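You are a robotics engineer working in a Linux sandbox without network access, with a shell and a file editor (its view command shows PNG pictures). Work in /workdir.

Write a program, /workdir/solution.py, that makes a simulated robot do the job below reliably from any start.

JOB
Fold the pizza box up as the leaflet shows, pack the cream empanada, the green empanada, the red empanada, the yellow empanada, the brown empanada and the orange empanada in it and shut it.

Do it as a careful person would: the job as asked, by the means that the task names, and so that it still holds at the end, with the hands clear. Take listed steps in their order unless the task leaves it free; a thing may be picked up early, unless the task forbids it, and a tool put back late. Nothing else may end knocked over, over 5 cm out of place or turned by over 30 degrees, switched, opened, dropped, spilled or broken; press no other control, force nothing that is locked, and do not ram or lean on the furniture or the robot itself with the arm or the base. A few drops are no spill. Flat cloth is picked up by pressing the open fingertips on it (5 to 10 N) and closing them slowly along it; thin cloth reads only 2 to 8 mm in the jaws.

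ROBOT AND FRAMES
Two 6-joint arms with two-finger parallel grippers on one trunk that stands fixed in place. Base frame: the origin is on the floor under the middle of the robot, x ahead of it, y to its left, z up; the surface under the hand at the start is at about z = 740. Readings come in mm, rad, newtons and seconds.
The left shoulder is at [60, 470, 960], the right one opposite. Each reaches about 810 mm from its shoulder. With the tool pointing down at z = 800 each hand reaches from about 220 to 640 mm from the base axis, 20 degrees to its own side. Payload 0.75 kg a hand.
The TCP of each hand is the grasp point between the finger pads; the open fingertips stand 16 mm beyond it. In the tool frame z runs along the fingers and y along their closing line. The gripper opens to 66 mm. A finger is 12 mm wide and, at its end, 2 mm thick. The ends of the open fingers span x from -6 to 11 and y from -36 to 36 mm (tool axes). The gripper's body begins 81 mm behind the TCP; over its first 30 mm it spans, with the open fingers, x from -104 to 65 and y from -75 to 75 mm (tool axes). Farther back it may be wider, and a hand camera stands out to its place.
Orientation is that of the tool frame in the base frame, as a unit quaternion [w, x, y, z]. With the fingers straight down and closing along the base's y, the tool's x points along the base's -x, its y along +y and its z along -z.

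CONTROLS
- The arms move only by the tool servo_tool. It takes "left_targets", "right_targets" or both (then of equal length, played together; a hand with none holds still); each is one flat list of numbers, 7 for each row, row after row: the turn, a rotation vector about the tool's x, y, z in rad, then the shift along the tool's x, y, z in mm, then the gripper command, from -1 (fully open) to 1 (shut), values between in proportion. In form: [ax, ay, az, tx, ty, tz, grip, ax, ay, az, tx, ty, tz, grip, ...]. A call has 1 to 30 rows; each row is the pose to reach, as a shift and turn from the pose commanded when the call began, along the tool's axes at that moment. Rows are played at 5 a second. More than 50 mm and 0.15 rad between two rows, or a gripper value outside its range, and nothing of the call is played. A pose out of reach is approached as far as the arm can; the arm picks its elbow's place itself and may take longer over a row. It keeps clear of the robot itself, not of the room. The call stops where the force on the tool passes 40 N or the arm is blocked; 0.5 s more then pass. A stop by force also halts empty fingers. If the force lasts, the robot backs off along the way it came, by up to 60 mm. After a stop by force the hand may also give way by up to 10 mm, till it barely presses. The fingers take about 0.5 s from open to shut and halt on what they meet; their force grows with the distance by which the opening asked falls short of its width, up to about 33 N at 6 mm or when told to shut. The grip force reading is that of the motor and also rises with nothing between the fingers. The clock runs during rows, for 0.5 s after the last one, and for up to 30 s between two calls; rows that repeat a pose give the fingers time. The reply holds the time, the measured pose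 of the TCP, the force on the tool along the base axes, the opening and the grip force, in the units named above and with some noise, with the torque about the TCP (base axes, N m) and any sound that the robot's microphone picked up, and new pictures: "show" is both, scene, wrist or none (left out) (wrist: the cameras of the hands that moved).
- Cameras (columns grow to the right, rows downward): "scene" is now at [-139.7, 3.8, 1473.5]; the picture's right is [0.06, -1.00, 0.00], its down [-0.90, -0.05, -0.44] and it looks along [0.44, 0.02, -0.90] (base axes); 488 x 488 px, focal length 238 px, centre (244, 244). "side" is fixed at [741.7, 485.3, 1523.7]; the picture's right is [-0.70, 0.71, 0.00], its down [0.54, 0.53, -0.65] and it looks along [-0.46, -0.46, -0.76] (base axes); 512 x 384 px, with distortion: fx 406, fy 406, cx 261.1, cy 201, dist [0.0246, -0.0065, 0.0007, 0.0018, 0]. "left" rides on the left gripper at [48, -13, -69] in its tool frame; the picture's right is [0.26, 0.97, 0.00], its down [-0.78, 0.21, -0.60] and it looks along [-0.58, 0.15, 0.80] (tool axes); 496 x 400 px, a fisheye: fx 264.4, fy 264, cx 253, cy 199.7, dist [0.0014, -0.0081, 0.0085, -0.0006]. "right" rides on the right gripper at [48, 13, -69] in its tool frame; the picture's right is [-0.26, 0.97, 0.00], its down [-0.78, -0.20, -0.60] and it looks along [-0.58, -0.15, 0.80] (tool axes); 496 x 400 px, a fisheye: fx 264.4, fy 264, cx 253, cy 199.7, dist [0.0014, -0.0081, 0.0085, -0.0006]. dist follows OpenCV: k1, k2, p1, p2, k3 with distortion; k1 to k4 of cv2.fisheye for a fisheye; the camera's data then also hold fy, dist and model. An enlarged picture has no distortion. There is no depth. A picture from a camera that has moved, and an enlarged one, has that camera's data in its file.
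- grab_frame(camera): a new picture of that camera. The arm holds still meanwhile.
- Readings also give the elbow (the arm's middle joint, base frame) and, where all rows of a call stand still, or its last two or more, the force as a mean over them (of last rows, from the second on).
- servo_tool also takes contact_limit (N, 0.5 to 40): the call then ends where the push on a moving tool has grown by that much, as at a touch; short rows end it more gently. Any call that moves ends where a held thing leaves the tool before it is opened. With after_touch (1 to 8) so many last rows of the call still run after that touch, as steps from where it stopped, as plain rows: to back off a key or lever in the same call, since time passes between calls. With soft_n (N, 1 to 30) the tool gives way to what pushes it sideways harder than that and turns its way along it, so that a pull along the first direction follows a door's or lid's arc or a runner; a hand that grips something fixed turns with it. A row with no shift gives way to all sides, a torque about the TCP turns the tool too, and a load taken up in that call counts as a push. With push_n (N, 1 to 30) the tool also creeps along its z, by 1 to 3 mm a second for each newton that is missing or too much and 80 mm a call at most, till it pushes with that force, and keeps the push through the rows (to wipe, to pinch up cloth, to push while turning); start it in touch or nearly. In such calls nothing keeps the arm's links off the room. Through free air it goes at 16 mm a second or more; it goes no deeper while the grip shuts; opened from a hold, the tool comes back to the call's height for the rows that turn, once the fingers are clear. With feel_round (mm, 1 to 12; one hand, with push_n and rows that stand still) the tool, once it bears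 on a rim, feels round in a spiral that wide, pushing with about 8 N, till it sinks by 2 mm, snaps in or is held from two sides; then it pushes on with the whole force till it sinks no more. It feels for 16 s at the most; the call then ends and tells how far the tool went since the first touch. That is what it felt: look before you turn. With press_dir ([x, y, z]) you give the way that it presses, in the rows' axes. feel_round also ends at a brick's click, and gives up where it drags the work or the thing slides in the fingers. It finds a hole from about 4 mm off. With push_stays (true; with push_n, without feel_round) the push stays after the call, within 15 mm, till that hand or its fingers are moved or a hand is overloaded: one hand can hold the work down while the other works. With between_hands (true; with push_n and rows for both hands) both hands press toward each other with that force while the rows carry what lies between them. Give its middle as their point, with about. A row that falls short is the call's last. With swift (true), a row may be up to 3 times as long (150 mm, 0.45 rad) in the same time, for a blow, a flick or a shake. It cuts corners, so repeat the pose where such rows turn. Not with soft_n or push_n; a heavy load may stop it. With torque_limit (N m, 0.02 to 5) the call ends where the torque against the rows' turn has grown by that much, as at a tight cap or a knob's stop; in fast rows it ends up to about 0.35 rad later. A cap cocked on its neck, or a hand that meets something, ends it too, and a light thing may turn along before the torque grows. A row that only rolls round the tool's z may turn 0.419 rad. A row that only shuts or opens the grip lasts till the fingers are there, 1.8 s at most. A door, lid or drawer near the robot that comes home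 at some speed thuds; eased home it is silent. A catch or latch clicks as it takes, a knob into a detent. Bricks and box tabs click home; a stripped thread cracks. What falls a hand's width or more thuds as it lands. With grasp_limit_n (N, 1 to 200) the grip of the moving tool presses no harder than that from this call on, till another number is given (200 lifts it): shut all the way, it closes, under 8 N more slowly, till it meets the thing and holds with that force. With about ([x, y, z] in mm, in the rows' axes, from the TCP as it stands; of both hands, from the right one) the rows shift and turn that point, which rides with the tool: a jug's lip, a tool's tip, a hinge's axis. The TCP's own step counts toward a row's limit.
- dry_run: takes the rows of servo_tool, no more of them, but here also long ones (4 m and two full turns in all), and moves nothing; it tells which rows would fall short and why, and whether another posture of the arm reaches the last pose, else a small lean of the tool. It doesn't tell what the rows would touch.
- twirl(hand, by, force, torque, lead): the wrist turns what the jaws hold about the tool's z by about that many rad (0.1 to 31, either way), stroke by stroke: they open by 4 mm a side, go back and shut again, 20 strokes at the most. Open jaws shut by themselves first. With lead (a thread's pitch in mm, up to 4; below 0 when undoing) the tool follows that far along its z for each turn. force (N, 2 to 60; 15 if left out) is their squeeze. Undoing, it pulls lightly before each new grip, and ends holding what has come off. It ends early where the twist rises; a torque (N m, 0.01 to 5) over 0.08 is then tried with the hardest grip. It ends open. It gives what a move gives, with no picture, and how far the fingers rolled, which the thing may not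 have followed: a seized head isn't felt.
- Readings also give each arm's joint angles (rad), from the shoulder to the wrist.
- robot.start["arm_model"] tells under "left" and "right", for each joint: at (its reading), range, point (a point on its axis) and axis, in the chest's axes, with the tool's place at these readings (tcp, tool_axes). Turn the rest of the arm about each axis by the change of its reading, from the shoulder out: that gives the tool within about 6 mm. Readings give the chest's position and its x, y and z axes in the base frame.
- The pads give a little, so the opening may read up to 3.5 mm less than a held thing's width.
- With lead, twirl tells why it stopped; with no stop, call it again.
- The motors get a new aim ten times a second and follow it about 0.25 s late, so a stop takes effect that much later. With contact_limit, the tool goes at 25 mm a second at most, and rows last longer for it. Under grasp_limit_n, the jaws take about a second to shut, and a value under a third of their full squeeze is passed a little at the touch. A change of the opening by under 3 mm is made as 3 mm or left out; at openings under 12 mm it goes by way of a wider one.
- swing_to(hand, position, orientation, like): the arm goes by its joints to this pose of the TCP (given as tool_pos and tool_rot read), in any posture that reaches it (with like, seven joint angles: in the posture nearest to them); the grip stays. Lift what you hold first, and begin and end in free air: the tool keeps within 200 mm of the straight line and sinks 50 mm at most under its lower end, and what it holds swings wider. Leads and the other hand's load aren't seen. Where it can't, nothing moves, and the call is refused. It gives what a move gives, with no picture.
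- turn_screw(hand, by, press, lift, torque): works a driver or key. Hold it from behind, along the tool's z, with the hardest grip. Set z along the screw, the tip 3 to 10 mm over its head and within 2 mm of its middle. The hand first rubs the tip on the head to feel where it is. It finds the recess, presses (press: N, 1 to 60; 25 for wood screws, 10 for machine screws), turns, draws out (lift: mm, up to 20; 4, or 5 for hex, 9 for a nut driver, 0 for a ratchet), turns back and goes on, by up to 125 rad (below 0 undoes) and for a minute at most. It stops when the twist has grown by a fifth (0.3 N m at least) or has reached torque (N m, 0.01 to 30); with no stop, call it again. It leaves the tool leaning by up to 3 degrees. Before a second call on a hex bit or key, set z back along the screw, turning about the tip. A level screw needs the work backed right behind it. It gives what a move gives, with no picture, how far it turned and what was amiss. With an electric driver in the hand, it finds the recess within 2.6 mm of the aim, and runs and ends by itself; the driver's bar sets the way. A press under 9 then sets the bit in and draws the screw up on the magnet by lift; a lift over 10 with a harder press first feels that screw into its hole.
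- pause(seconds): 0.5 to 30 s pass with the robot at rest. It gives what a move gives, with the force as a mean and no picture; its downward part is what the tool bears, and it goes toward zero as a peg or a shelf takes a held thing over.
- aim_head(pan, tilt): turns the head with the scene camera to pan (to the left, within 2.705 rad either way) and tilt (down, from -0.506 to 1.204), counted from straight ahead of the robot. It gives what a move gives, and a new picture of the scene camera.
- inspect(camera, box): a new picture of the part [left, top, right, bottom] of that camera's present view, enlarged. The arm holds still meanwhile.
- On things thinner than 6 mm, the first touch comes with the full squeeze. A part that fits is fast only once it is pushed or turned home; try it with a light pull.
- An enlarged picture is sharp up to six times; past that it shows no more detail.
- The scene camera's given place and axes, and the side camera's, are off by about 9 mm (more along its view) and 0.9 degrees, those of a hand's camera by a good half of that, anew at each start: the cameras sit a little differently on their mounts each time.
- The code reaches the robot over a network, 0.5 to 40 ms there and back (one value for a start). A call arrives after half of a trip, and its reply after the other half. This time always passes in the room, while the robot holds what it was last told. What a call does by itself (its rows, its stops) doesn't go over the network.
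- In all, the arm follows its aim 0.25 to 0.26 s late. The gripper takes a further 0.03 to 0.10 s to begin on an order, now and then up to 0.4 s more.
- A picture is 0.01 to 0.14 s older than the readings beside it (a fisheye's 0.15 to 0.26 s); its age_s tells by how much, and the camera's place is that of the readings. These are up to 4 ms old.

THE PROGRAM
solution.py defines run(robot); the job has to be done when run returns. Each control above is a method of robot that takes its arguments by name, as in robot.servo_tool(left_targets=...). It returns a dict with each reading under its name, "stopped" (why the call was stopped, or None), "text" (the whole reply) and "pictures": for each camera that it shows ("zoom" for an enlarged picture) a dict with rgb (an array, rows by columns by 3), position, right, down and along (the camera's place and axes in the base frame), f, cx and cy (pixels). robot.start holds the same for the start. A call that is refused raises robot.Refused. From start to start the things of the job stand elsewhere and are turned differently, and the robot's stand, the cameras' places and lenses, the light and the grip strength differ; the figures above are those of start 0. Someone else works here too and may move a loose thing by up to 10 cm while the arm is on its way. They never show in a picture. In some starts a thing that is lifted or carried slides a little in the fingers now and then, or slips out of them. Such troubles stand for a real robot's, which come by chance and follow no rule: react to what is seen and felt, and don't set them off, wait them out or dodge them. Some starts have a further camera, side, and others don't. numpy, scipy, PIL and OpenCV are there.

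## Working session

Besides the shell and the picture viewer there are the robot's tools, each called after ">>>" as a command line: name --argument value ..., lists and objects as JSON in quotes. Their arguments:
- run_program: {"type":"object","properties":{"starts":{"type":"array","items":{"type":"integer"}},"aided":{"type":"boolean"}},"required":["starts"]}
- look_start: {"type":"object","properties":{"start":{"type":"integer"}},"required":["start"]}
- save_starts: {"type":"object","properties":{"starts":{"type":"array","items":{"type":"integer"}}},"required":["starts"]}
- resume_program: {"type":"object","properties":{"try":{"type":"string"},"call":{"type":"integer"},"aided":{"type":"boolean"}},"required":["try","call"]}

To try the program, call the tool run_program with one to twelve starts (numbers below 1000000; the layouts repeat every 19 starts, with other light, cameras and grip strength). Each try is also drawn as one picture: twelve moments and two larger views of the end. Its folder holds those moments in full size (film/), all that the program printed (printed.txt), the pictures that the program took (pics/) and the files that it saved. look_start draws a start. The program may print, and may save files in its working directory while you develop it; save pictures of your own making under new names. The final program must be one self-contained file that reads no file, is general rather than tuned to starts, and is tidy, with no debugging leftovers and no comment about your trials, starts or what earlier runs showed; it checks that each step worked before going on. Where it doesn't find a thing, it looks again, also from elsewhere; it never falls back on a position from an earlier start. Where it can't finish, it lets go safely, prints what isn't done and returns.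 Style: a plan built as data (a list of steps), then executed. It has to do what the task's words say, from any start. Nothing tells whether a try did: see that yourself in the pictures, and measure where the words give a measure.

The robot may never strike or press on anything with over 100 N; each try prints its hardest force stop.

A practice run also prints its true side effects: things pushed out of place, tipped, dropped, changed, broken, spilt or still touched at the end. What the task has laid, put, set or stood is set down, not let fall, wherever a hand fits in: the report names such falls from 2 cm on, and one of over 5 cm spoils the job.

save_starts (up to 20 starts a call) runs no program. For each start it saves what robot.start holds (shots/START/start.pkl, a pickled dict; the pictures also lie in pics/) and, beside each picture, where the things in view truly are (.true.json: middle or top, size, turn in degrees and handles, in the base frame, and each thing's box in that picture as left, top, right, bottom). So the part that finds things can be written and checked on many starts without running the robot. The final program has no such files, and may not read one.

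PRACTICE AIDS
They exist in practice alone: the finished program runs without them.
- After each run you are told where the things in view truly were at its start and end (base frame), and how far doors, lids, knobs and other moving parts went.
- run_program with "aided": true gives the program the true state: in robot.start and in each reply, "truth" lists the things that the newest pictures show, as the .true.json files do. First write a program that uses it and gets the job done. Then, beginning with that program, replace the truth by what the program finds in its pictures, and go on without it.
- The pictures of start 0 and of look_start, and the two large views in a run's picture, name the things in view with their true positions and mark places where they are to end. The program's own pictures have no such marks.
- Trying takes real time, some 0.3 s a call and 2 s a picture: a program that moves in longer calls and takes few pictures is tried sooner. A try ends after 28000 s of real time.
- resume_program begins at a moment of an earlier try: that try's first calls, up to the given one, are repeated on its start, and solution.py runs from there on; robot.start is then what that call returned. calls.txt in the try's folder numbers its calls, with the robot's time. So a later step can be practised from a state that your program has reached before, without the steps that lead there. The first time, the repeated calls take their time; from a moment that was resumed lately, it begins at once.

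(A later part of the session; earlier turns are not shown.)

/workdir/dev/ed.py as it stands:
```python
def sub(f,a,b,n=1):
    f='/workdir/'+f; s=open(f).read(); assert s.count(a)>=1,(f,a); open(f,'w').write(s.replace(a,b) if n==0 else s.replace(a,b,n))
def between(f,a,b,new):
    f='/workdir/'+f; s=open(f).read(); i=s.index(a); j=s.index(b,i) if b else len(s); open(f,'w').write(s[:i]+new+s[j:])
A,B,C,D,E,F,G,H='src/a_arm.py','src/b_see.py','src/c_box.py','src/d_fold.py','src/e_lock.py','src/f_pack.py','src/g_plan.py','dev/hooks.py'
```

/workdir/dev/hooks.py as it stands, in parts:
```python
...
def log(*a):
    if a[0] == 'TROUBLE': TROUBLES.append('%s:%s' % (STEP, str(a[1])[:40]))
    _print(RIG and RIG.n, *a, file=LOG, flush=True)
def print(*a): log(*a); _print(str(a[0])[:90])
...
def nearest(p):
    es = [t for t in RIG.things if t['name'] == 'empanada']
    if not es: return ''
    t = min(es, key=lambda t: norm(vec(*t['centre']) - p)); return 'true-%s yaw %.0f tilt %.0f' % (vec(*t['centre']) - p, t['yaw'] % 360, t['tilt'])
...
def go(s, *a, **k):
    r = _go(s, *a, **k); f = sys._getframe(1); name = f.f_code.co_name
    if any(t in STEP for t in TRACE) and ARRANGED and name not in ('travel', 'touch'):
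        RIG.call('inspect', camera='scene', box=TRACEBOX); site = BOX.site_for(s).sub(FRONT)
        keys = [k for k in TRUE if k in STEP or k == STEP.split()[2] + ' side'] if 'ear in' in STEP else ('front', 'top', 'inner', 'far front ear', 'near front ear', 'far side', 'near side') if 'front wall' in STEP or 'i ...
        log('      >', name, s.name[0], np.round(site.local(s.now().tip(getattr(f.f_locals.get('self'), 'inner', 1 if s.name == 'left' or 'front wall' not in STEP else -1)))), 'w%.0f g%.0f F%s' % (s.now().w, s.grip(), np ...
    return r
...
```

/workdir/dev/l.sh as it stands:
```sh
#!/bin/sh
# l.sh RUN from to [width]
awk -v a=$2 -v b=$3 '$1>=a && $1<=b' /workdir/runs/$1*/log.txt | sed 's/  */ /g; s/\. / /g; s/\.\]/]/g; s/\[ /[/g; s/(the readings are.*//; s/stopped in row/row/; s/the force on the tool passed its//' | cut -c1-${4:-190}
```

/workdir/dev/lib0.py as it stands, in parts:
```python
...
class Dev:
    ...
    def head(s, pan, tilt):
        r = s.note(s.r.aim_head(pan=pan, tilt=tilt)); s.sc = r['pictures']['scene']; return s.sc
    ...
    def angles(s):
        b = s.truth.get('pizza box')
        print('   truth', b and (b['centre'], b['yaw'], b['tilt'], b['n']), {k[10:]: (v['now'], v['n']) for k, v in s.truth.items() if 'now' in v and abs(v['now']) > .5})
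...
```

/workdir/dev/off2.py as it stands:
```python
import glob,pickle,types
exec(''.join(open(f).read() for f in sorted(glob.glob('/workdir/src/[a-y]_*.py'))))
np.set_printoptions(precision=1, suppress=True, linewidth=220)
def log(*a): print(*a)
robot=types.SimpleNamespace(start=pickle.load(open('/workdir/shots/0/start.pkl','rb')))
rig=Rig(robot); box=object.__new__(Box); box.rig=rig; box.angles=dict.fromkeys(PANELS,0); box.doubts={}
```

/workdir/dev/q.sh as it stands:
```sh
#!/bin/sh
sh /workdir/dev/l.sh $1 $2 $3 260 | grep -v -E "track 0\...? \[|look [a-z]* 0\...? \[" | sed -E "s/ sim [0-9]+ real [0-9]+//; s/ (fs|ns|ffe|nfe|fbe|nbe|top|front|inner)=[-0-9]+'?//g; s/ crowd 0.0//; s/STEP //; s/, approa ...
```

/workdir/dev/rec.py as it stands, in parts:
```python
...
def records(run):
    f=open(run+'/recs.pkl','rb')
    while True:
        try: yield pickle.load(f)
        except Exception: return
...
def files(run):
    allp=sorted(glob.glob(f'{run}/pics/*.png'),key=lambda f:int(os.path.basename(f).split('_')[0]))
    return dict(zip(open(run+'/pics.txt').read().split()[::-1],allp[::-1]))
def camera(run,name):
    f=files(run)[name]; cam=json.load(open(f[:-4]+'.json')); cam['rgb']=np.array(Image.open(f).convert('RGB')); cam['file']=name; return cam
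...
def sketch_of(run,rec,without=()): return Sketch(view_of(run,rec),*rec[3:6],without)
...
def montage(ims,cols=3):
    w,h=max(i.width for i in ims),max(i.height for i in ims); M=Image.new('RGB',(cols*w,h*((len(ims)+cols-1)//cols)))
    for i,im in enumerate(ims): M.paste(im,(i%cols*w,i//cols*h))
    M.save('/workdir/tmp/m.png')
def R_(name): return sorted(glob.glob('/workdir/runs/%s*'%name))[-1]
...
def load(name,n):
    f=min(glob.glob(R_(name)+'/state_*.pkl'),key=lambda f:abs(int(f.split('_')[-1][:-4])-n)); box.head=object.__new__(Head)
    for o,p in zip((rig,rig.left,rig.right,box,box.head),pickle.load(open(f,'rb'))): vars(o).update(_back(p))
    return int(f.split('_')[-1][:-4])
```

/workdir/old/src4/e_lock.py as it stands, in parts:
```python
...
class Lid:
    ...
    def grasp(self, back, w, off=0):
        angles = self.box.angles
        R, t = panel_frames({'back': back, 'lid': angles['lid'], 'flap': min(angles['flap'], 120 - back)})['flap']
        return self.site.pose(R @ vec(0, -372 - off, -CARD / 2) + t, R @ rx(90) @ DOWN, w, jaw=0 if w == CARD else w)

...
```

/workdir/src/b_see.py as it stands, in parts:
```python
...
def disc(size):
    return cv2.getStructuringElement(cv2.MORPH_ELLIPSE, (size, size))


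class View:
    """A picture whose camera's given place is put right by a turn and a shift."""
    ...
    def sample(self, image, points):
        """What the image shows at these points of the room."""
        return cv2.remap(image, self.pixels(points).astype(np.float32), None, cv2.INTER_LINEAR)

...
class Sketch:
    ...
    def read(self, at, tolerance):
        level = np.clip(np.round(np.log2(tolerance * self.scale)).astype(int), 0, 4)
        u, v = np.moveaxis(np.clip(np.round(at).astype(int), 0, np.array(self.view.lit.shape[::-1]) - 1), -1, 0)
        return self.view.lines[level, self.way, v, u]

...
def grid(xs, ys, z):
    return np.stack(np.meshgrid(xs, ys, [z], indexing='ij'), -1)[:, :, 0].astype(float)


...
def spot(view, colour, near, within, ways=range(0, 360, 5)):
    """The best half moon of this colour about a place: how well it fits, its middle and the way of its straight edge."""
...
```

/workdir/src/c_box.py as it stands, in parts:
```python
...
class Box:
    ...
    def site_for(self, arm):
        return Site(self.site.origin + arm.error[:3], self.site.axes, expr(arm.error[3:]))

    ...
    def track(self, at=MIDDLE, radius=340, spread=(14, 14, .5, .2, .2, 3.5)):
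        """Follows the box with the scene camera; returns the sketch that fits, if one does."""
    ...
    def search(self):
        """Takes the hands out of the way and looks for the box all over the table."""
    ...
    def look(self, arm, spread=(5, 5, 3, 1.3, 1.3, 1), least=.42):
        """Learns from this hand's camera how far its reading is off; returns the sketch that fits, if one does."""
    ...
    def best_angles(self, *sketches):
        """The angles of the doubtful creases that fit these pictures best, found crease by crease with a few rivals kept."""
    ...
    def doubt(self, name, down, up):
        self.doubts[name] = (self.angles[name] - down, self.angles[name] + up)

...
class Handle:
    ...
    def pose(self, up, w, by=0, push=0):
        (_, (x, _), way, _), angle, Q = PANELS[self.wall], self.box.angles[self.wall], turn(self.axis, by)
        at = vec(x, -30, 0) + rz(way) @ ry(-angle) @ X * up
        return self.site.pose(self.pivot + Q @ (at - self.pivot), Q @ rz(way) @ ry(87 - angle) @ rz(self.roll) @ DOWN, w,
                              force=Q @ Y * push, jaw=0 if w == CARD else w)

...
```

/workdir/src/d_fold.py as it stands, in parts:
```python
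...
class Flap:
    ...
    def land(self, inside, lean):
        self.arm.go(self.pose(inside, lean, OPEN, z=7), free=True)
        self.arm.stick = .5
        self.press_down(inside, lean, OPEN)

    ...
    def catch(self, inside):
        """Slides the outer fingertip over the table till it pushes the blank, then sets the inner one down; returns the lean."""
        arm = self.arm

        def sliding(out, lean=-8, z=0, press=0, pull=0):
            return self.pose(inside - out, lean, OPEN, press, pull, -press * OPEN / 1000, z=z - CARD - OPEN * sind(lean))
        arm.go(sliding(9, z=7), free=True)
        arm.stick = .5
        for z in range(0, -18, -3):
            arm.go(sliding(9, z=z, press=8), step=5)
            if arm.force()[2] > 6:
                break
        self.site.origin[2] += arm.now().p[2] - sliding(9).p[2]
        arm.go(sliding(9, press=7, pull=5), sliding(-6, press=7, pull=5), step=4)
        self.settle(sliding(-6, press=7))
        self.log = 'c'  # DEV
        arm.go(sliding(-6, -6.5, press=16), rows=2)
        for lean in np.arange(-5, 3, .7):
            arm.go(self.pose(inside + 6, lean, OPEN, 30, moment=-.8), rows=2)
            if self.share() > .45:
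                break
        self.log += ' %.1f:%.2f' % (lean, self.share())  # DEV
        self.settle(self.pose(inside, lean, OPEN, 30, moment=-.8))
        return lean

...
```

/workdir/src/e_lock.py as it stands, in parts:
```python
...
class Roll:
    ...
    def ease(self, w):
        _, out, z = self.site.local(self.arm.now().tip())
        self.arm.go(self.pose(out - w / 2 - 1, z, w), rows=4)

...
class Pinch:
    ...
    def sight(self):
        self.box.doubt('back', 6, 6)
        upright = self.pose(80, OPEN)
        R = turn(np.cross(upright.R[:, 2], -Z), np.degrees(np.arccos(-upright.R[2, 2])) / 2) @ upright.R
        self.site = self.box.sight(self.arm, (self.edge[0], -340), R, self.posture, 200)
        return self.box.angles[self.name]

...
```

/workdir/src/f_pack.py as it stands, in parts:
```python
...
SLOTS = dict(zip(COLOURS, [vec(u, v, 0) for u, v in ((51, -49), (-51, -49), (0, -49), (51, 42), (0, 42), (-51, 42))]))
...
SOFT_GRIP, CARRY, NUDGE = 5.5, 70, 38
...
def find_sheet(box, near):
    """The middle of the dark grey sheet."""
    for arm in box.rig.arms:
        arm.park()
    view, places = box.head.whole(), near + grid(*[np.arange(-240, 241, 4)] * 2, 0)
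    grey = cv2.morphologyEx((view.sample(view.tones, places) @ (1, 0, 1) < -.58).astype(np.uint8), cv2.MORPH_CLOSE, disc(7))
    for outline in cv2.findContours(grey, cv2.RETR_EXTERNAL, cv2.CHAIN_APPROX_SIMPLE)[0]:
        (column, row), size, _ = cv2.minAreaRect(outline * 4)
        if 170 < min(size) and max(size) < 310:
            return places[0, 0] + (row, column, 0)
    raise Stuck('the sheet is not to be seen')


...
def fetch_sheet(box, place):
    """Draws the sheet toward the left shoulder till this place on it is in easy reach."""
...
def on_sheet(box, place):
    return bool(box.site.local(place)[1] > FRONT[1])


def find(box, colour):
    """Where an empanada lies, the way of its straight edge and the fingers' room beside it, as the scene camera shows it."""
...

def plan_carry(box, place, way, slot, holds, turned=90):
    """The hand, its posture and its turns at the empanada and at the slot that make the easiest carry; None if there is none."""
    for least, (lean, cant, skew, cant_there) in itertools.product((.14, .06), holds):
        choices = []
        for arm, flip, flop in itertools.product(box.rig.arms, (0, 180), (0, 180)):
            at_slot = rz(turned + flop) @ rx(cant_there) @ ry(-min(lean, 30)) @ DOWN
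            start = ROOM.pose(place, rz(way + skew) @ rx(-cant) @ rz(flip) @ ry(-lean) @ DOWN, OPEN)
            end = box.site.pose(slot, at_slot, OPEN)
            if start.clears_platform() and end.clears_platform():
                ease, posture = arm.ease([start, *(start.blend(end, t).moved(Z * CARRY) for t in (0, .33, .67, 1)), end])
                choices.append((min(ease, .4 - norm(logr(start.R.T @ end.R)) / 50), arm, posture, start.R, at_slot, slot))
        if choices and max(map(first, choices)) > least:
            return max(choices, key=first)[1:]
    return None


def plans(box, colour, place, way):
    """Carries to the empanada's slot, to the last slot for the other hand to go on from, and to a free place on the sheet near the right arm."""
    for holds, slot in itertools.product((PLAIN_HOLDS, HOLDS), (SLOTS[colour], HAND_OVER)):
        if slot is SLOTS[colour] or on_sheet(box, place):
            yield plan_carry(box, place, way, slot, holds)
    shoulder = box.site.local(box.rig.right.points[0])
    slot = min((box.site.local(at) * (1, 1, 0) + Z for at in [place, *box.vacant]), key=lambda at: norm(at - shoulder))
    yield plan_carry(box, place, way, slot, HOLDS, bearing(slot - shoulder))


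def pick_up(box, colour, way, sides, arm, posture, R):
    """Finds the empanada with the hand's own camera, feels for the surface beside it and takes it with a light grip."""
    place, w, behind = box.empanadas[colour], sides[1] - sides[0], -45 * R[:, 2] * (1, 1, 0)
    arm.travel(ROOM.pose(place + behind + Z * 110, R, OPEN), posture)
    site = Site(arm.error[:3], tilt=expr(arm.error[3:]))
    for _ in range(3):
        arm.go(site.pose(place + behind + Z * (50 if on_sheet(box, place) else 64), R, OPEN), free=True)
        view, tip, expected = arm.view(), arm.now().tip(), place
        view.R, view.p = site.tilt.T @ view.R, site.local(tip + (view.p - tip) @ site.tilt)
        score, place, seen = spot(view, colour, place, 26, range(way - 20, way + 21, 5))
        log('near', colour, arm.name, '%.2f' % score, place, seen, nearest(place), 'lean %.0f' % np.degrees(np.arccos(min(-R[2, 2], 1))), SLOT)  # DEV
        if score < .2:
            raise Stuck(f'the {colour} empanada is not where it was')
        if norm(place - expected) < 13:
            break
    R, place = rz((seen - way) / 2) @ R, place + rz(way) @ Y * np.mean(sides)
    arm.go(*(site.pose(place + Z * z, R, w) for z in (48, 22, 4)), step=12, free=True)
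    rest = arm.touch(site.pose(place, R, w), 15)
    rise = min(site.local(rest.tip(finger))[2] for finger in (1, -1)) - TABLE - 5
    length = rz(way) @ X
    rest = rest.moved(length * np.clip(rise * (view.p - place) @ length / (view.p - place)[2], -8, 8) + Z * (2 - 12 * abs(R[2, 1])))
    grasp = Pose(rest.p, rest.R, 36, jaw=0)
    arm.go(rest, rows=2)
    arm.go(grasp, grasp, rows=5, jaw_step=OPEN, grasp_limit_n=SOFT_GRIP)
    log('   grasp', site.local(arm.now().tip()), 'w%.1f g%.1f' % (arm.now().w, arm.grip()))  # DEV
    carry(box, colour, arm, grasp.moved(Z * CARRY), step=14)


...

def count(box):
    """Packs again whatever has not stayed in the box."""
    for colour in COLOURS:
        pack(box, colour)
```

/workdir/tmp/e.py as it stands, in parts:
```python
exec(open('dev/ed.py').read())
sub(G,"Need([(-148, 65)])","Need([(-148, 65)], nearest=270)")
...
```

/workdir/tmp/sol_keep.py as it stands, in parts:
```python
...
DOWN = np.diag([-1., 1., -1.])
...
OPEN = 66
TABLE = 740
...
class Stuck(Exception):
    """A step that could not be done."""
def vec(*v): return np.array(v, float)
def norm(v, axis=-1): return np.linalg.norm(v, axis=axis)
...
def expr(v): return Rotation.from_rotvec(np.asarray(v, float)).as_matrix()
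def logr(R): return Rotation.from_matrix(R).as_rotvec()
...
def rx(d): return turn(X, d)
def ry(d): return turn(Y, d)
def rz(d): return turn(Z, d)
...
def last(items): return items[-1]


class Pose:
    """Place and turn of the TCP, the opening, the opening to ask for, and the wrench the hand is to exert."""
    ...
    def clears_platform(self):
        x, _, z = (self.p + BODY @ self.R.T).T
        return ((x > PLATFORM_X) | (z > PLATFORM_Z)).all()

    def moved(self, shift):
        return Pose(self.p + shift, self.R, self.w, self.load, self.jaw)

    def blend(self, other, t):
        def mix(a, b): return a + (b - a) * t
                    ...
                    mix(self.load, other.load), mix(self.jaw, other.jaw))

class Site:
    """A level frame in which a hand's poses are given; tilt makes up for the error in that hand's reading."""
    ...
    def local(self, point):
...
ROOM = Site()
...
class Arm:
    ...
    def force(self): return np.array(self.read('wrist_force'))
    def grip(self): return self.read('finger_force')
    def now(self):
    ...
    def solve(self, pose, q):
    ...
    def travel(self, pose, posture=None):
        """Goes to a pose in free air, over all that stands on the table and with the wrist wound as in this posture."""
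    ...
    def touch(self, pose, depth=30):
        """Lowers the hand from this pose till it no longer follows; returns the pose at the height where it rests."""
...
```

View /workdir/tmp/m.png

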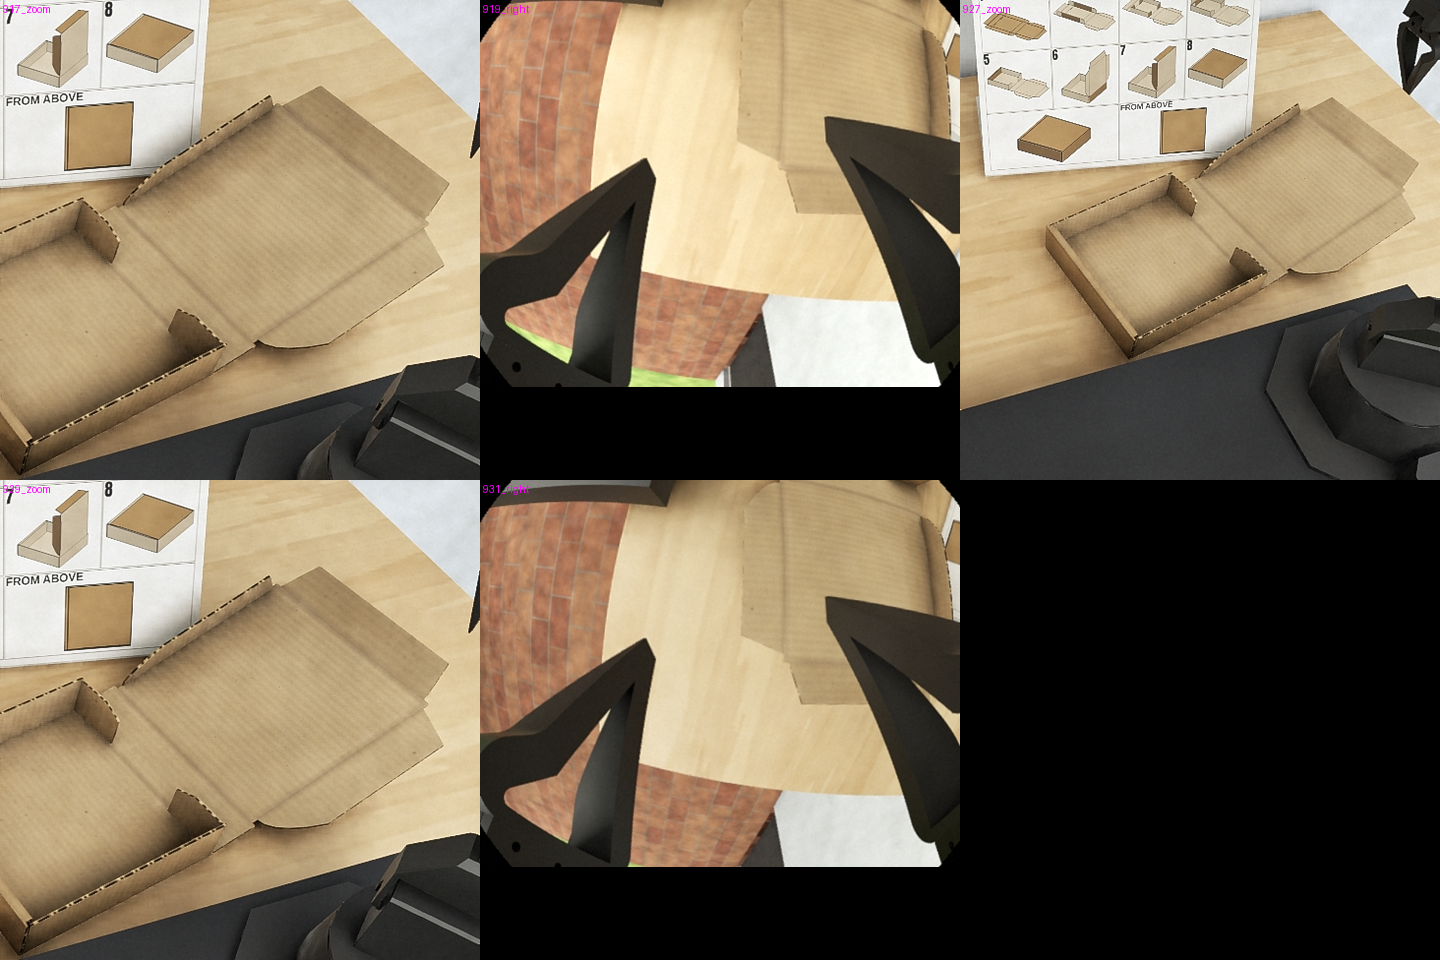

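```bash
cd /workdir && cat > tmp/a.py <<'E'
exec(open('/workdir/dev/rec.py').read())
run=R_('160_start146')
for r in records(run):
    if r[0]=='measure' and r[1] in (820,821,822,831,919,931,943):
        _,n,ks,d,T,A=r
        box.doubts={'back':(4,24),'lid':(-4,24)}
        print(n,A['back'],A['lid'],T,box.best_angles(*[sketch_of(run,k) for k in ks]))
load('160_start137',819)
box.empanadas['cream']=vec(428,186,750)
plan=next(filter(None,plans(box,'cream',vec(428,186,750),265)))
arm,post,R0,R1,slot=plan; print(arm.name,post,slot,np.degrees(arm.error[3:]))
for name,s0,s1 in (('plain',ROOM,box.site),('tilted',Site(arm.error[:3],tilt=expr(arm.error[3:])),box.site_for(arm))):
    a,b=s0.pose(vec(428,186,750),R0,OPEN),s1.pose(slot,R1,OPEN); q=post; o=[]
    for t in np.linspace(0,1,13): q=arm.solve(a.blend(b,t).moved(Z*70),q)[0]; o.append(q[3:])
    print(name,np.array2string(np.array(o).T,precision=2))
print(arm.limits[3:])
run=R_('160_start150'); load('160_start150',1105); print(box.sheet_places)
ims=[]
for nm in [k for k in files(run) if 'scene' in k][:1]:
    view=View(camera(run,nm),box.head.shift,box.head.Q); near=(box.sheet_places[0]+box.sheet_places[-1])/2
    places=near+grid(*[np.arange(-240,241,4)]*2,0); v=view.sample(view.tones,places)@(1,0,1)
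    g=cv2.morphologyEx((v<-.58).astype(np.uint8),cv2.MORPH_CLOSE,disc(7))
    ims+=[Image.fromarray(view.rgb),Image.fromarray(np.uint8(np.clip((v+1.2)*160,0,255))[::-1,::-1]).resize((488,488)).convert('RGB'),Image.fromarray(g[::-1,::-1]*255).resize((488,488)).convert('RGB')]
montage(ims)
E
python3 tmp/a.py; sh dev/q.sh 160_start137 839 860 170; sh dev/l.sh 160_start142 285 305 200; grep "sheet" runs/160_start150/log.txt | head -3 | cut -c1-100
```

```text
821 14.748114938388166 20.004635147903898 {'back': 16.1} {'back': np.float64(15.862709946537908), 'lid': np.float64(13.999999999971479)}
831 14.748114938464674 20.004635147903898 {'far wing': 43.6, 'back': 16.9} {'back': np.float64(16.676973076460193), 'lid': np.float64(14.00000000004308)}
919 8.748114938464674 20.004635147903898 {'back': 11.7} {'back': np.float64(9.821040580737105), 'lid': np.float64(6.005177151600517)}
931 6.7481149390284925 20.004635147903898 {'near wing': 0.0, 'back': 11.5} {'back': np.float64(8.684962932150178), 'lid': np.float64(8.000000000000025)}
943 6.7481149390075466 20.004635147903898 {'near wing': 0.0, 'back': 10.9} {'back': np.float64(7.718343382190106), 'lid': np.float64(8.00000000000037)}
left [ 0.8  0.9  1.2 -0.4  1.4  2.4] [ 51. -49.   0.] [-5.1 -1.5  2.6]
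plain [[-0.38 -0.46 -0.53 -0.6  -0.65 -0.69 -0.71 -0.69 -0.59 -0.38 -0.09  0.16  0.31]
 [ 1.53  1.45  1.36  1.25  1.13  1.    0.86  0.72  0.6   0.52  0.52  0.62  0.8 ]
 [ 2.39  2.24  2.08  1.92  1.76  1.59  1.39  1.15  0.83  0.41 -0.09 -0.55 -0.88]]
tilted [[-0.33 -0.42 -0.5  -0.58 -0.66 -0.72 -0.76 -0.77 -0.71 -0.5  -0.14  0.21  0.39]
 [ 1.44  1.37  1.28  1.17  1.06  0.92  0.79  0.64  0.51  0.41  0.38  0.46  0.63]
 [ 2.43  2.29  2.15  2.    1.86  1.7   1.53  1.32  1.03  0.6   0.01 -0.55 -0.93]]
[[-3.1  3.1]
 [-1.8  2.2]
 [-3.1  3.1]]
[array([521.6,  62.4, 750. ]), array([442.9, 115.6, 750. ])]
839 ! left hand out of reach: row 10 (row 10: joint 6 at its end ; short by 10.0 mm and 0.105 rad)
839 TROUBLE the cream empanada has slipped
840 ! left hand out of reach: row 7 (row 7: joint 6 at its end ; short by 13.0 mm and 0.017 rad)
840 pack the cream empanada 1 [365 -32 -2] fw=95 nw=88 flap=61 back=12 lid=-3
845 find cream 24 0.53 [407.2 113.7 750 ] 335 true-[0.8 6.3 0 ] yaw 334 tilt 0
851 near cream left 0.50 [409.2 119.7 750 ] 330 true-[-1.2 0.3 0 ] yaw 334 tilt 0 lean 30 [51 -49 0]
857 grasp [416.3 118.6 751.5] w33.0 g4.4
294 track 0.59 [415 -312] -3 err [-1 -5] 0.2
296 look right 0.61 [8.8 -1.7 1.3] [-1.3 -1 4.4]
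296 measure ns 80/80 nfe 1/2 nbe -1/-1
296 near side flatten to 158 d34 w15/15 g10 F 9,19 10,21 13,29 10,20 13,26 => 80 [416 -307 -3 t0] fs=87 ns=80 ffe=-20' fbe=-20'
299 look right 0.48 [5.3 2.8 0.6] [-1.5 -1.3 4.7]
300 ! row 2 (right hand):  limit at 63 N 
19 STEP draw the blank clear of the sheet  sim 22 real 35 [407 -245 -5 t0]
19 STEP make room beside the sheet  sim 22 real 35 [407 -245 -5 t0]
828 STEP slide the box to the sheet  sim 1242 real 1986 [481 -173 3 t0] fs=89 ns=89 fw=93 nw=93 flap
```

View /workdir/tmp/m.png

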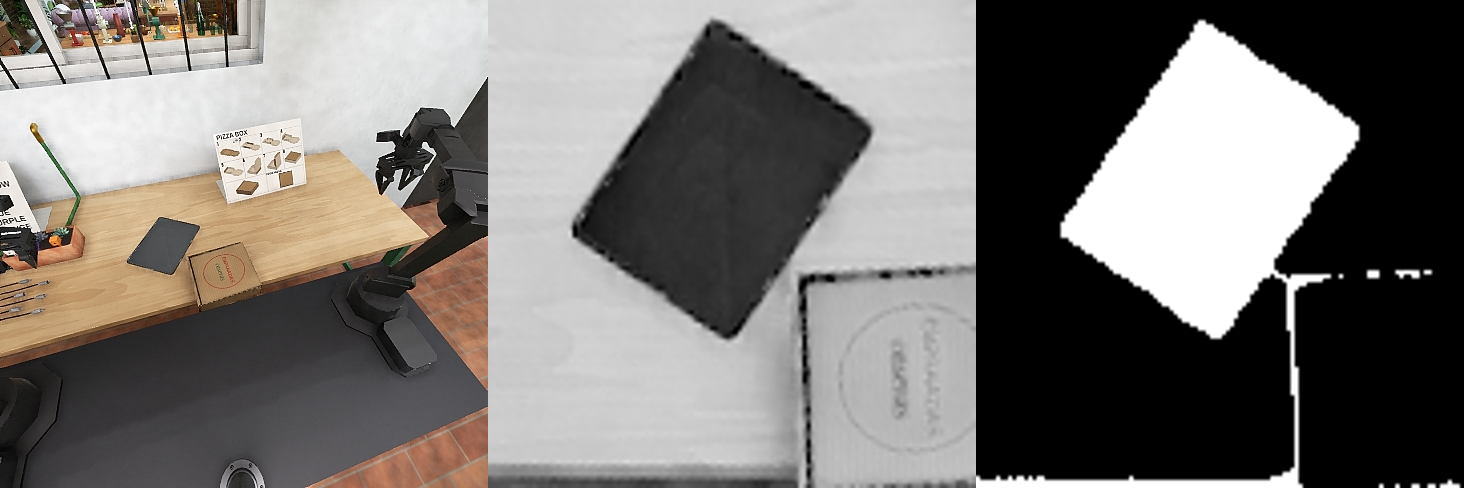

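```bash
cd /workdir && sh dev/l.sh 160_start137 819 830 200 | cut -c1-170; sed -n 823,840p runs/160_start137/calls.txt | tr '\n' ';'; for f in runs/14[57]*/log.txt runs/15[25]*/log.txt runs/160*/log.txt; do awk -v f=${f%/log.txt} '/STEP/{s=$3" "$4" "$5" "$6" "$7} /limit at/{for(i=1;i<NF;i++) if($i=="at"&&$(i+1)>=48) print f,$1,s,$6,$7,$(i+1),"| prev",p} {p=$1" "$2}' $f; done
```

```text
819 track 0.71 [367 -38] -3 err [2.4 -5.9] -0.6
819 STEP pack the cream empanada sim 1246 real 2042 [365 -32 -2 t0] fs=90 ns=90 fw=95 nw=88 flap=61 front=90 top=82 inner=97 back=12 lid=-3 ffe=90 nfe=90 fbe=90 nbe=91
822 find cream 24 0.80 [428 186 750] 265 true-[-1 8 4] yaw 269 tilt 0
823 track 0.72 [367 -38] -3 err [2.4 -5.9] -0.6
828 near cream left 0.52 [422 198 750] 270 true-[5 -4 4] yaw 269 tilt 0 lean 30 [51 -49 0]
823 1248.2 s inspect;824 1251.6 s swing_to;825 1252.3 s servo_tool;826 1253.4 s servo_tool;827 1254.5 s pause;828 1254.6 s grab_frame;829 1255.3 s servo_tool;830 1256.4 s pause;831 1256.5 s grab_frame;832 1258.4 s servo_tool;833 1259.2 s servo_tool;834 1260.1 s servo_tool;835 1261.0 s servo_tool;836 1261.9 s servo_tool;837 1266.2 s servo_tool;838 1267.7 s servo_tool;839 1270.3 s servo_tool;840 1272.4 s servo_tool;runs/152_start109 285 start the near side sim 2 (right 48 | prev 267 look
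runs/155_start111 259 start the near side sim 1 (right 54 | prev 241 look
runs/155_start111 310 raise the near side sim 2 (right 50 | prev 293 look
runs/160_start142 300 raise the near side sim 2 (right 63 | prev 299 look
```

```bash
cd /workdir && cat > tmp/a.py <<'E'
exec(open('/workdir/dev/rec.py').read())
run=R_('160_start137'); load('160_start137',819)
arm=rig.left
for n in ('828_left','831_left','851_left'):
    c=camera(run,n); print(n,np.round(c['position']),np.round(c['right'],2),np.round(c['along'],2))
box.empanadas['cream']=vec(428,186,750)
arm,post,R0,R1,slot=next(filter(None,plans(box,'cream',vec(428,186,750),265))); print(np.array2string(R0,precision=2),np.array2string(R1,precision=2),post)
load('160_start137',840); print(arm.goal.p,np.array2string(arm.goal.R,precision=2)); print(arm.ease([arm.goal]))
montage([Image.fromarray(camera(run,n)['rgb']) for n in ('828_left','831_left','845_zoom')])
E
python3 tmp/a.py; ls runs/160_start137/pics | tail -3; cat $(ls runs/160_start137/pics/*left.json | tail -1) | cut -c1-600
```

```text
828_left [426.  88. 854.] [-1.  -0.2 -0.1] [-0.1  0.9 -0.5]
831_left [422. 101. 850.] [-1.  -0.2 -0.1] [-0.1  0.9 -0.5]
851_left [304. 151. 854.] [ 0.1  1.  -0.2] [ 0.9 -0.2 -0.4]
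[[-0.08 -1.    0.04]
 [-0.86  0.09  0.5 ]
 [-0.5   0.   -0.87]] [[ 0.07  0.99  0.12]
 [ 0.87 -0.   -0.5 ]
 [-0.5   0.14 -0.86]] [ 0.8  0.9  1.2 -0.4  1.4  2.4]
[422.5 121.4 852.1] [[ 0.58 -0.72 -0.37]
 [-0.68 -0.68  0.27]
 [-0.45  0.1  -0.89]]
(np.float64(-0.004192765889904582), array([0.7, 1.1, 0.5, 0.1, 2. , 3.1]))
989_left.png
999_left.json
999_left.png
{"position": [395.3, 50.6, 892.9], "right": [0.9562, 0.2681, 0.1173], "down": [0.1185, -0.7211, 0.6827], "along": [0.2676, -0.6389, -0.7213], "f": 264.4, "cx": 253.0, "cy": 199.7, "fy": 264.0, "dist": [0.0014, -0.0081, 0.0085, -0.0006], "model": "fisheye", "age_s": 0.192}
```

View /workdir/tmp/m.png

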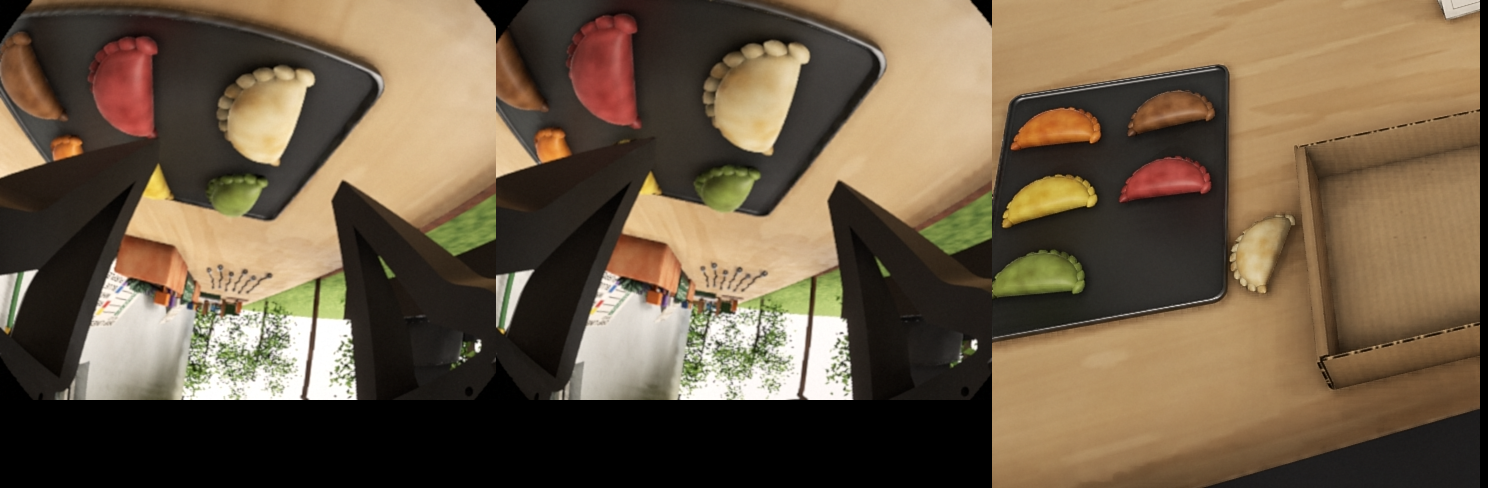

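```bash
cd /workdir && cp -r src old/src12 && python3 - <<'E'
exec(open('dev/ed.py').read())
between(F,'def plan_carry(','def plans(','''def plan_carry(box, place, way, slot, holds, turned=90):
    """The hand, its posture and its turns at the empanada, halfway and at the slot that make the easiest carry; None if there is none."""
    for least, (lean, cant, skew, cant_there) in itertools.product((.14, .06), holds):
        choices = []
        for arm, flip, flop in itertools.product(box.rig.arms, (0, 180), (0, 180)):
            at_slot = rz(turned + flop) @ rx(cant_there) @ ry(-min(lean, 30)) @ DOWN
            start = ROOM.pose(place, rz(way + skew) @ rx(-cant) @ rz(flip) @ ry(-lean) @ DOWN, OPEN)
            end = box.site.pose(slot, at_slot, OPEN)
            if start.clears_platform() and end.clears_platform():
                ease, posture = arm.ease([start, *(start.blend(end, t).moved(Z * CARRY) for t in (0, .33, .67, 1)), end])
                merit = min(ease, .4 - norm(logr(start.R.T @ end.R)) / 50)
                choices.append((merit, arm, posture, start.R, start.blend(end, .5).R, at_slot, slot))
        if choices and max(map(first, choices)) > least:
            return max(choices, key=first)[1:]
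    return None


''')
between(F,'def pick_up(','def count(','''class Carry:
    """One hand takes an empanada with a light grip and sets it down at another place."""

    def __init__(self, box, colour, plan):
        self.box, self.colour, self.grasp = box, colour, None
        self.arm, self.posture, self.at_pick, self.halfway, self.at_slot, self.slot = plan

    def pick_up(self, way, sides):
        """Finds the empanada with the hand's own camera, feels for the surface beside it and lifts it."""
        box, arm, R = self.box, self.arm, self.at_pick
        place, w, behind = box.empanadas[self.colour], sides[1] - sides[0], -45 * R[:, 2] * (1, 1, 0)
        arm.travel(ROOM.pose(place + behind + Z * 110, R, OPEN), self.posture)
        site = Site(arm.error[:3], tilt=expr(arm.error[3:]))
        for _ in range(3):
            arm.go(site.pose(place + behind + Z * (50 if on_sheet(box, place) else 64), R, OPEN), free=True)
            view, tip, expected = arm.view(), arm.now().tip(), place
            view.R, view.p = site.tilt.T @ view.R, site.local(tip + (view.p - tip) @ site.tilt)
            score, place, seen = spot(view, self.colour, place, 26, range(way - 20, way + 21, 5))
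            log('near', self.colour, arm.name, '%.2f' % score, place, seen, nearest(place), 'lean %.0f' % np.degrees(np.arccos(min(-R[2, 2], 1))), self.slot)  # DEV
            if score < .2:
                raise Stuck(f'the {self.colour} empanada is not where it was')
            if norm(place - expected) < 13:
                break
        R, place = rz((seen - way) / 2) @ R, place + rz(way) @ Y * np.mean(sides)
        arm.go(*(site.pose(place + Z * z, R, w) for z in (48, 22, 4)), step=12, free=True)
        rest = arm.touch(site.pose(place, R, w), 15)
        rise = min(site.local(rest.tip(finger))[2] for finger in (1, -1)) - TABLE - 5
        length = rz(way) @ X
        rest = rest.moved(length * np.clip(rise * (view.p - place) @ length / (view.p - place)[2], -8, 8) + Z * (2 - 12 * abs(R[2, 1])))
        self.grasp = Pose(rest.p, rest.R, 36, jaw=0)
        arm.go(rest, rows=2)
        arm.go(self.grasp, self.grasp, rows=5, jaw_step=OPEN, grasp_limit_n=SOFT_GRIP)
        log('   grasp', site.local(arm.now().tip()), 'w%.1f g%.1f' % (arm.now().w, arm.grip()))  # DEV
        self.move(self.grasp.moved(Z * CARRY), step=14)

    def move(self, *way, **options):
        """Carries the empanada on, or back to where it lay if the arm is stopped."""
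        arm = self.arm
        stopped = arm.now().w > 20 and arm.go(*way, slips=0, **options)
        lost = arm.now().w < 20 or 'held thing' in self.box.rig.last['text']
        if stopped and not lost:
            above = self.grasp.moved(Z * CARRY)
            arm.go(arm.goal.moved(Z * (above.p - arm.goal.p)), above, self.grasp, step=12, slips=0)
        self.box.empanadas[self.colour] = vec(*arm.now().tip()[:2], TABLE + 10)
        if stopped or lost:
            self.box.fallen.add(self.colour)
            raise Stuck(f'the {self.colour} empanada ' + ('has slipped' if lost else 'cannot be carried that way'))

    def over_slot(self, z, w=0):
        return self.box.site_for(self.arm).pose(self.slot + Z * z, self.at_slot, w or 36, jaw=w)

    def set_down(self):
        box, arm = self.box, self.arm
        self.move(Pose((arm.goal.p + self.over_slot(CARRY).p) / 2, self.halfway, 36, jaw=0), self.over_slot(CARRY), step=24, free=True)
        if not box.look(arm, (8, 8, 3, 1, 1, 1), .4) and box.track(spread=(50, 50, .5, .2, .2, 6)):
            self.move(self.over_slot(CARRY), step=24, free=True)
            box.look(arm, (8, 8, 3, 1, 1, 1), .4)
        self.move(self.over_slot(CARRY - 15), self.over_slot(25), step=14, free=True)
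        self.move(self.over_slot(5), step=7)
        log('   set', box.site_for(arm).local(arm.now().tip()), 'w%.1f g%.1f' % (arm.now().w, arm.grip()), arm.force())  # DEV
        arm.go(*(self.over_slot(z, arm.now().w + 11) for z in (5, 30, 110)), rows=3, free=True)
        box.fallen.discard(self.colour)


def pack(box, colour):
    for _ in range(5):
        place, way, sides = find(box, colour)
        box.search()
        if norm((box.site.local(place) - SLOTS[colour])[:2]) < 16 and colour not in box.fallen:
            return
        plan = next(filter(None, plans(box, colour, place, way)), None)
        if plan:
            carry = Carry(box, colour, plan)
            carry.pick_up(way, sides)
            box.vacant += [place] * on_sheet(box, place)
            carry.set_down()
        elif on_sheet(box, place) and len(box.sheet_places) < 4:
            fetch_sheet(box, place)
        else:
            raise Stuck(f'the {colour} empanada is out of reach')
    raise Stuck(f'the {colour} empanada does not stay in its place')


''')
sub(F,"""    grey = cv2.morphologyEx((view.sample(view.tones, places) @ (1, 0, 1) < -.58).astype(np.uint8), cv2.MORPH_CLOSE, disc(7))
""","""    grey = ((view.sample(view.tones, places) @ (1, 0, 1) < -.58) & (places[..., 0] > 265)).astype(np.uint8)
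    for kind, size in ((cv2.MORPH_OPEN, 3), (cv2.MORPH_CLOSE, 7), (cv2.MORPH_OPEN, 3)):
        grey = cv2.morphologyEx(grey, kind, disc(size))
""")
sub(E,"""        self.box.doubt('back', 6, 6)
""","""        self.box.doubt('back', 6, 6)
        if self.box.angles['lid'] > 1:
            self.box.doubt('lid', self.box.angles['lid'] + 2, 2)
""")
sub(D,"self.arm.go(self.pose(inside, lean, OPEN, z=7), free=True)","self.arm.go(self.pose(inside, lean, OPEN, z=7), step=12, free=True)")
sub(D,"arm.go(sliding(9, z=7), free=True)","arm.go(sliding(9, z=7), step=12, free=True)")
E
grep -n "def disc" -A2 src/b_see.py; sed -n 215,300p src/d_fold.py; sh dev/l.sh 160_start142 300 320 200|tail -5; grep -l "slide the sheet back" runs/1[456]*/log.txt | xargs grep -c "^[0-9]* sheet\|sheet is not" | grep -v ":0"
```

```text
85:def disc(size):
86-    return cv2.getStructuringElement(cv2.MORPH_ELLIPSE, (size, size))
87-
        raise Stuck(f'the {name} does not stay up')


# ---------------------------------------------------------------- turning an ear in

class Ear:
    """One fingertip holds the floor down beside the side wall; the other sweeps the ear round its upright crease.

    The sweep and the way back are given as the direction from the one fingertip to the other, and the opening."""

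    ANCHOR, CANTS = vec(83, 69, 0), (-13, 14)
    SWEEP = ((28, 66), (50, 66), (70, 66), (85, 60), (100, 50), (110, 39), (119, 28), (124, 18), (126, 9))
    BACK = ((115, 35), (92, 66))

    def __init__(self, box, name):
        self.box, self.arm, self.name, self.side = box, box.rig.right, name, PANELS[name][0]
        self.mirror = vec(1 if 'far' in name else -1, 1 if 'front' in name else -1, 1)
        self.anchor, self.site, choices = self.ANCHOR * self.mirror, box.site_for(self.arm), []
        for self.inner in (1, -1):
            ease, posture = self.arm.ease([self.pose(*to) for to in self.SWEEP])
            facing = self.attitude(30)[:, 0] @ (self.mirror * Y)
            choices.append((min(ease, .3) + .1 * facing, self.inner, posture))
        _, self.inner, self.posture = max(choices, key=first)

    def attitude(self, way, slant=1):
        """At first the sweeping finger's tip leads, lest the side wall be tipped in; at last the holding finger keeps off that wall."""
        cant = -np.interp(way, (85, 120), self.CANTS) * self.mirror.prod()
        return rz(bearing(rz(way)[:, 0] * self.mirror)) @ ry(-6 * slant) @ rx(cant * slant) @ rz(90 * self.inner) @ DOWN

    def pose(self, way, w, press=0, z=0):
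        R = self.attitude(way)
        return self.site.pose(self.anchor + Z * (z + 6 * abs(R[2, 0])), R, w, self.inner, (0, 0, -press))

    def sight(self):
        self.site = self.box.sight(self.arm, self.anchor[:2], self.attitude(60, 0), self.posture)
        return self.box.angles[self.name]

    def path(self, angle):
        return self.SWEEP[0 if angle < 15 else 1 if angle < 35 else 2:]

    def sweep(self, angle):
        arm, way = self.arm, self.path(angle)
        arm.go(self.pose(*way[0], z=70), free=True)
        if not self.box.look(arm):
            raise Stuck('the box is not where it was')
        self.site = self.box.site_for(arm)
        self.box.doubts[self.name] = (max(angle - 20, 0), 116)
        self.box.doubt(self.side, 8, 8)
        arm.go(self.pose(*way[0], z=7), free=True)
        for z in range(0, -15, -3):
            arm.go(self.pose(*way[0], 12, z), step=5)
            if arm.force()[2] > 8:
                break
        self.log = 'land'  # DEV
        for part in filter(None, (way[:-7], way[-7:-6], way[-6:-4], way[-4:-2], way[-2:])):
            arm.settle(self.site, self.inner)
            arm.go(*(self.pose(*to, 23) for to in part), jaw_step=4.5, turn_step=4.5)
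            self.log += ' %.0f%+.0f' % (arm.force()[2], -arm.rub()[2])  # DEV
        arm.settle(self.site, self.inner)
        arm.go(*(self.pose(*to, 15) for to in self.BACK), *(self.pose(*self.BACK[-1], z=z) for z in (4, 80)), jaw_step=8, free=True)


class Tuck(Ear):
    """Folds a turned-in ear flat against its wall; the holding fingertip stands beyond the ear's end."""

    ANCHOR, CANTS = vec(39, 86, 0), (0, 0)
    SWEEP = [(bearing(v), norm(v)) for v in (vec(62.4 - (39.5 + a / 27) * sind(a), 17.1 + (39.5 + a / 27) * cosd(a))
                                             for a in range(40, 161, 15))]
    BACK = SWEEP[7:3:-1]

    def path(self, angle):
        return self.SWEEP


def turn_in(box, method, name, wanted):
    ear = method(box, name)
    angle = ear.sight()
    for _ in range(3):
        if angle > wanted:
            return
        ear.sweep(angle)
        angle = ear.sight()
        log(name, ear.log, '=> %.0f' % angle)  # DEV
    if angle <= wanted:
        raise Stuck(f'the {name} does not stay in')
312 track 0.55 [430 -319] -7 err [-0.6 -5.3] -0.6
314 look right 0.61 [8.2 -0.7 1.5] [-1.6 -1 4.4]
314 measure ns 80/80 nfe 1/2 nbe 0/-1
314 near side flatten to 165 d46 w14/15 g0 F 7,10 8,15 9,16 12,19 11,19 => 80 [431 -314 -6 t0] fs=87 ns=80 ffe=-20' fbe=-20'
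317 look right 0.45 [5 2 1] [-1.4 -1.2 4.7]
runs/153_start112/log.txt:3
runs/155_start131/log.txt:2
runs/160_start150/log.txt:6
```

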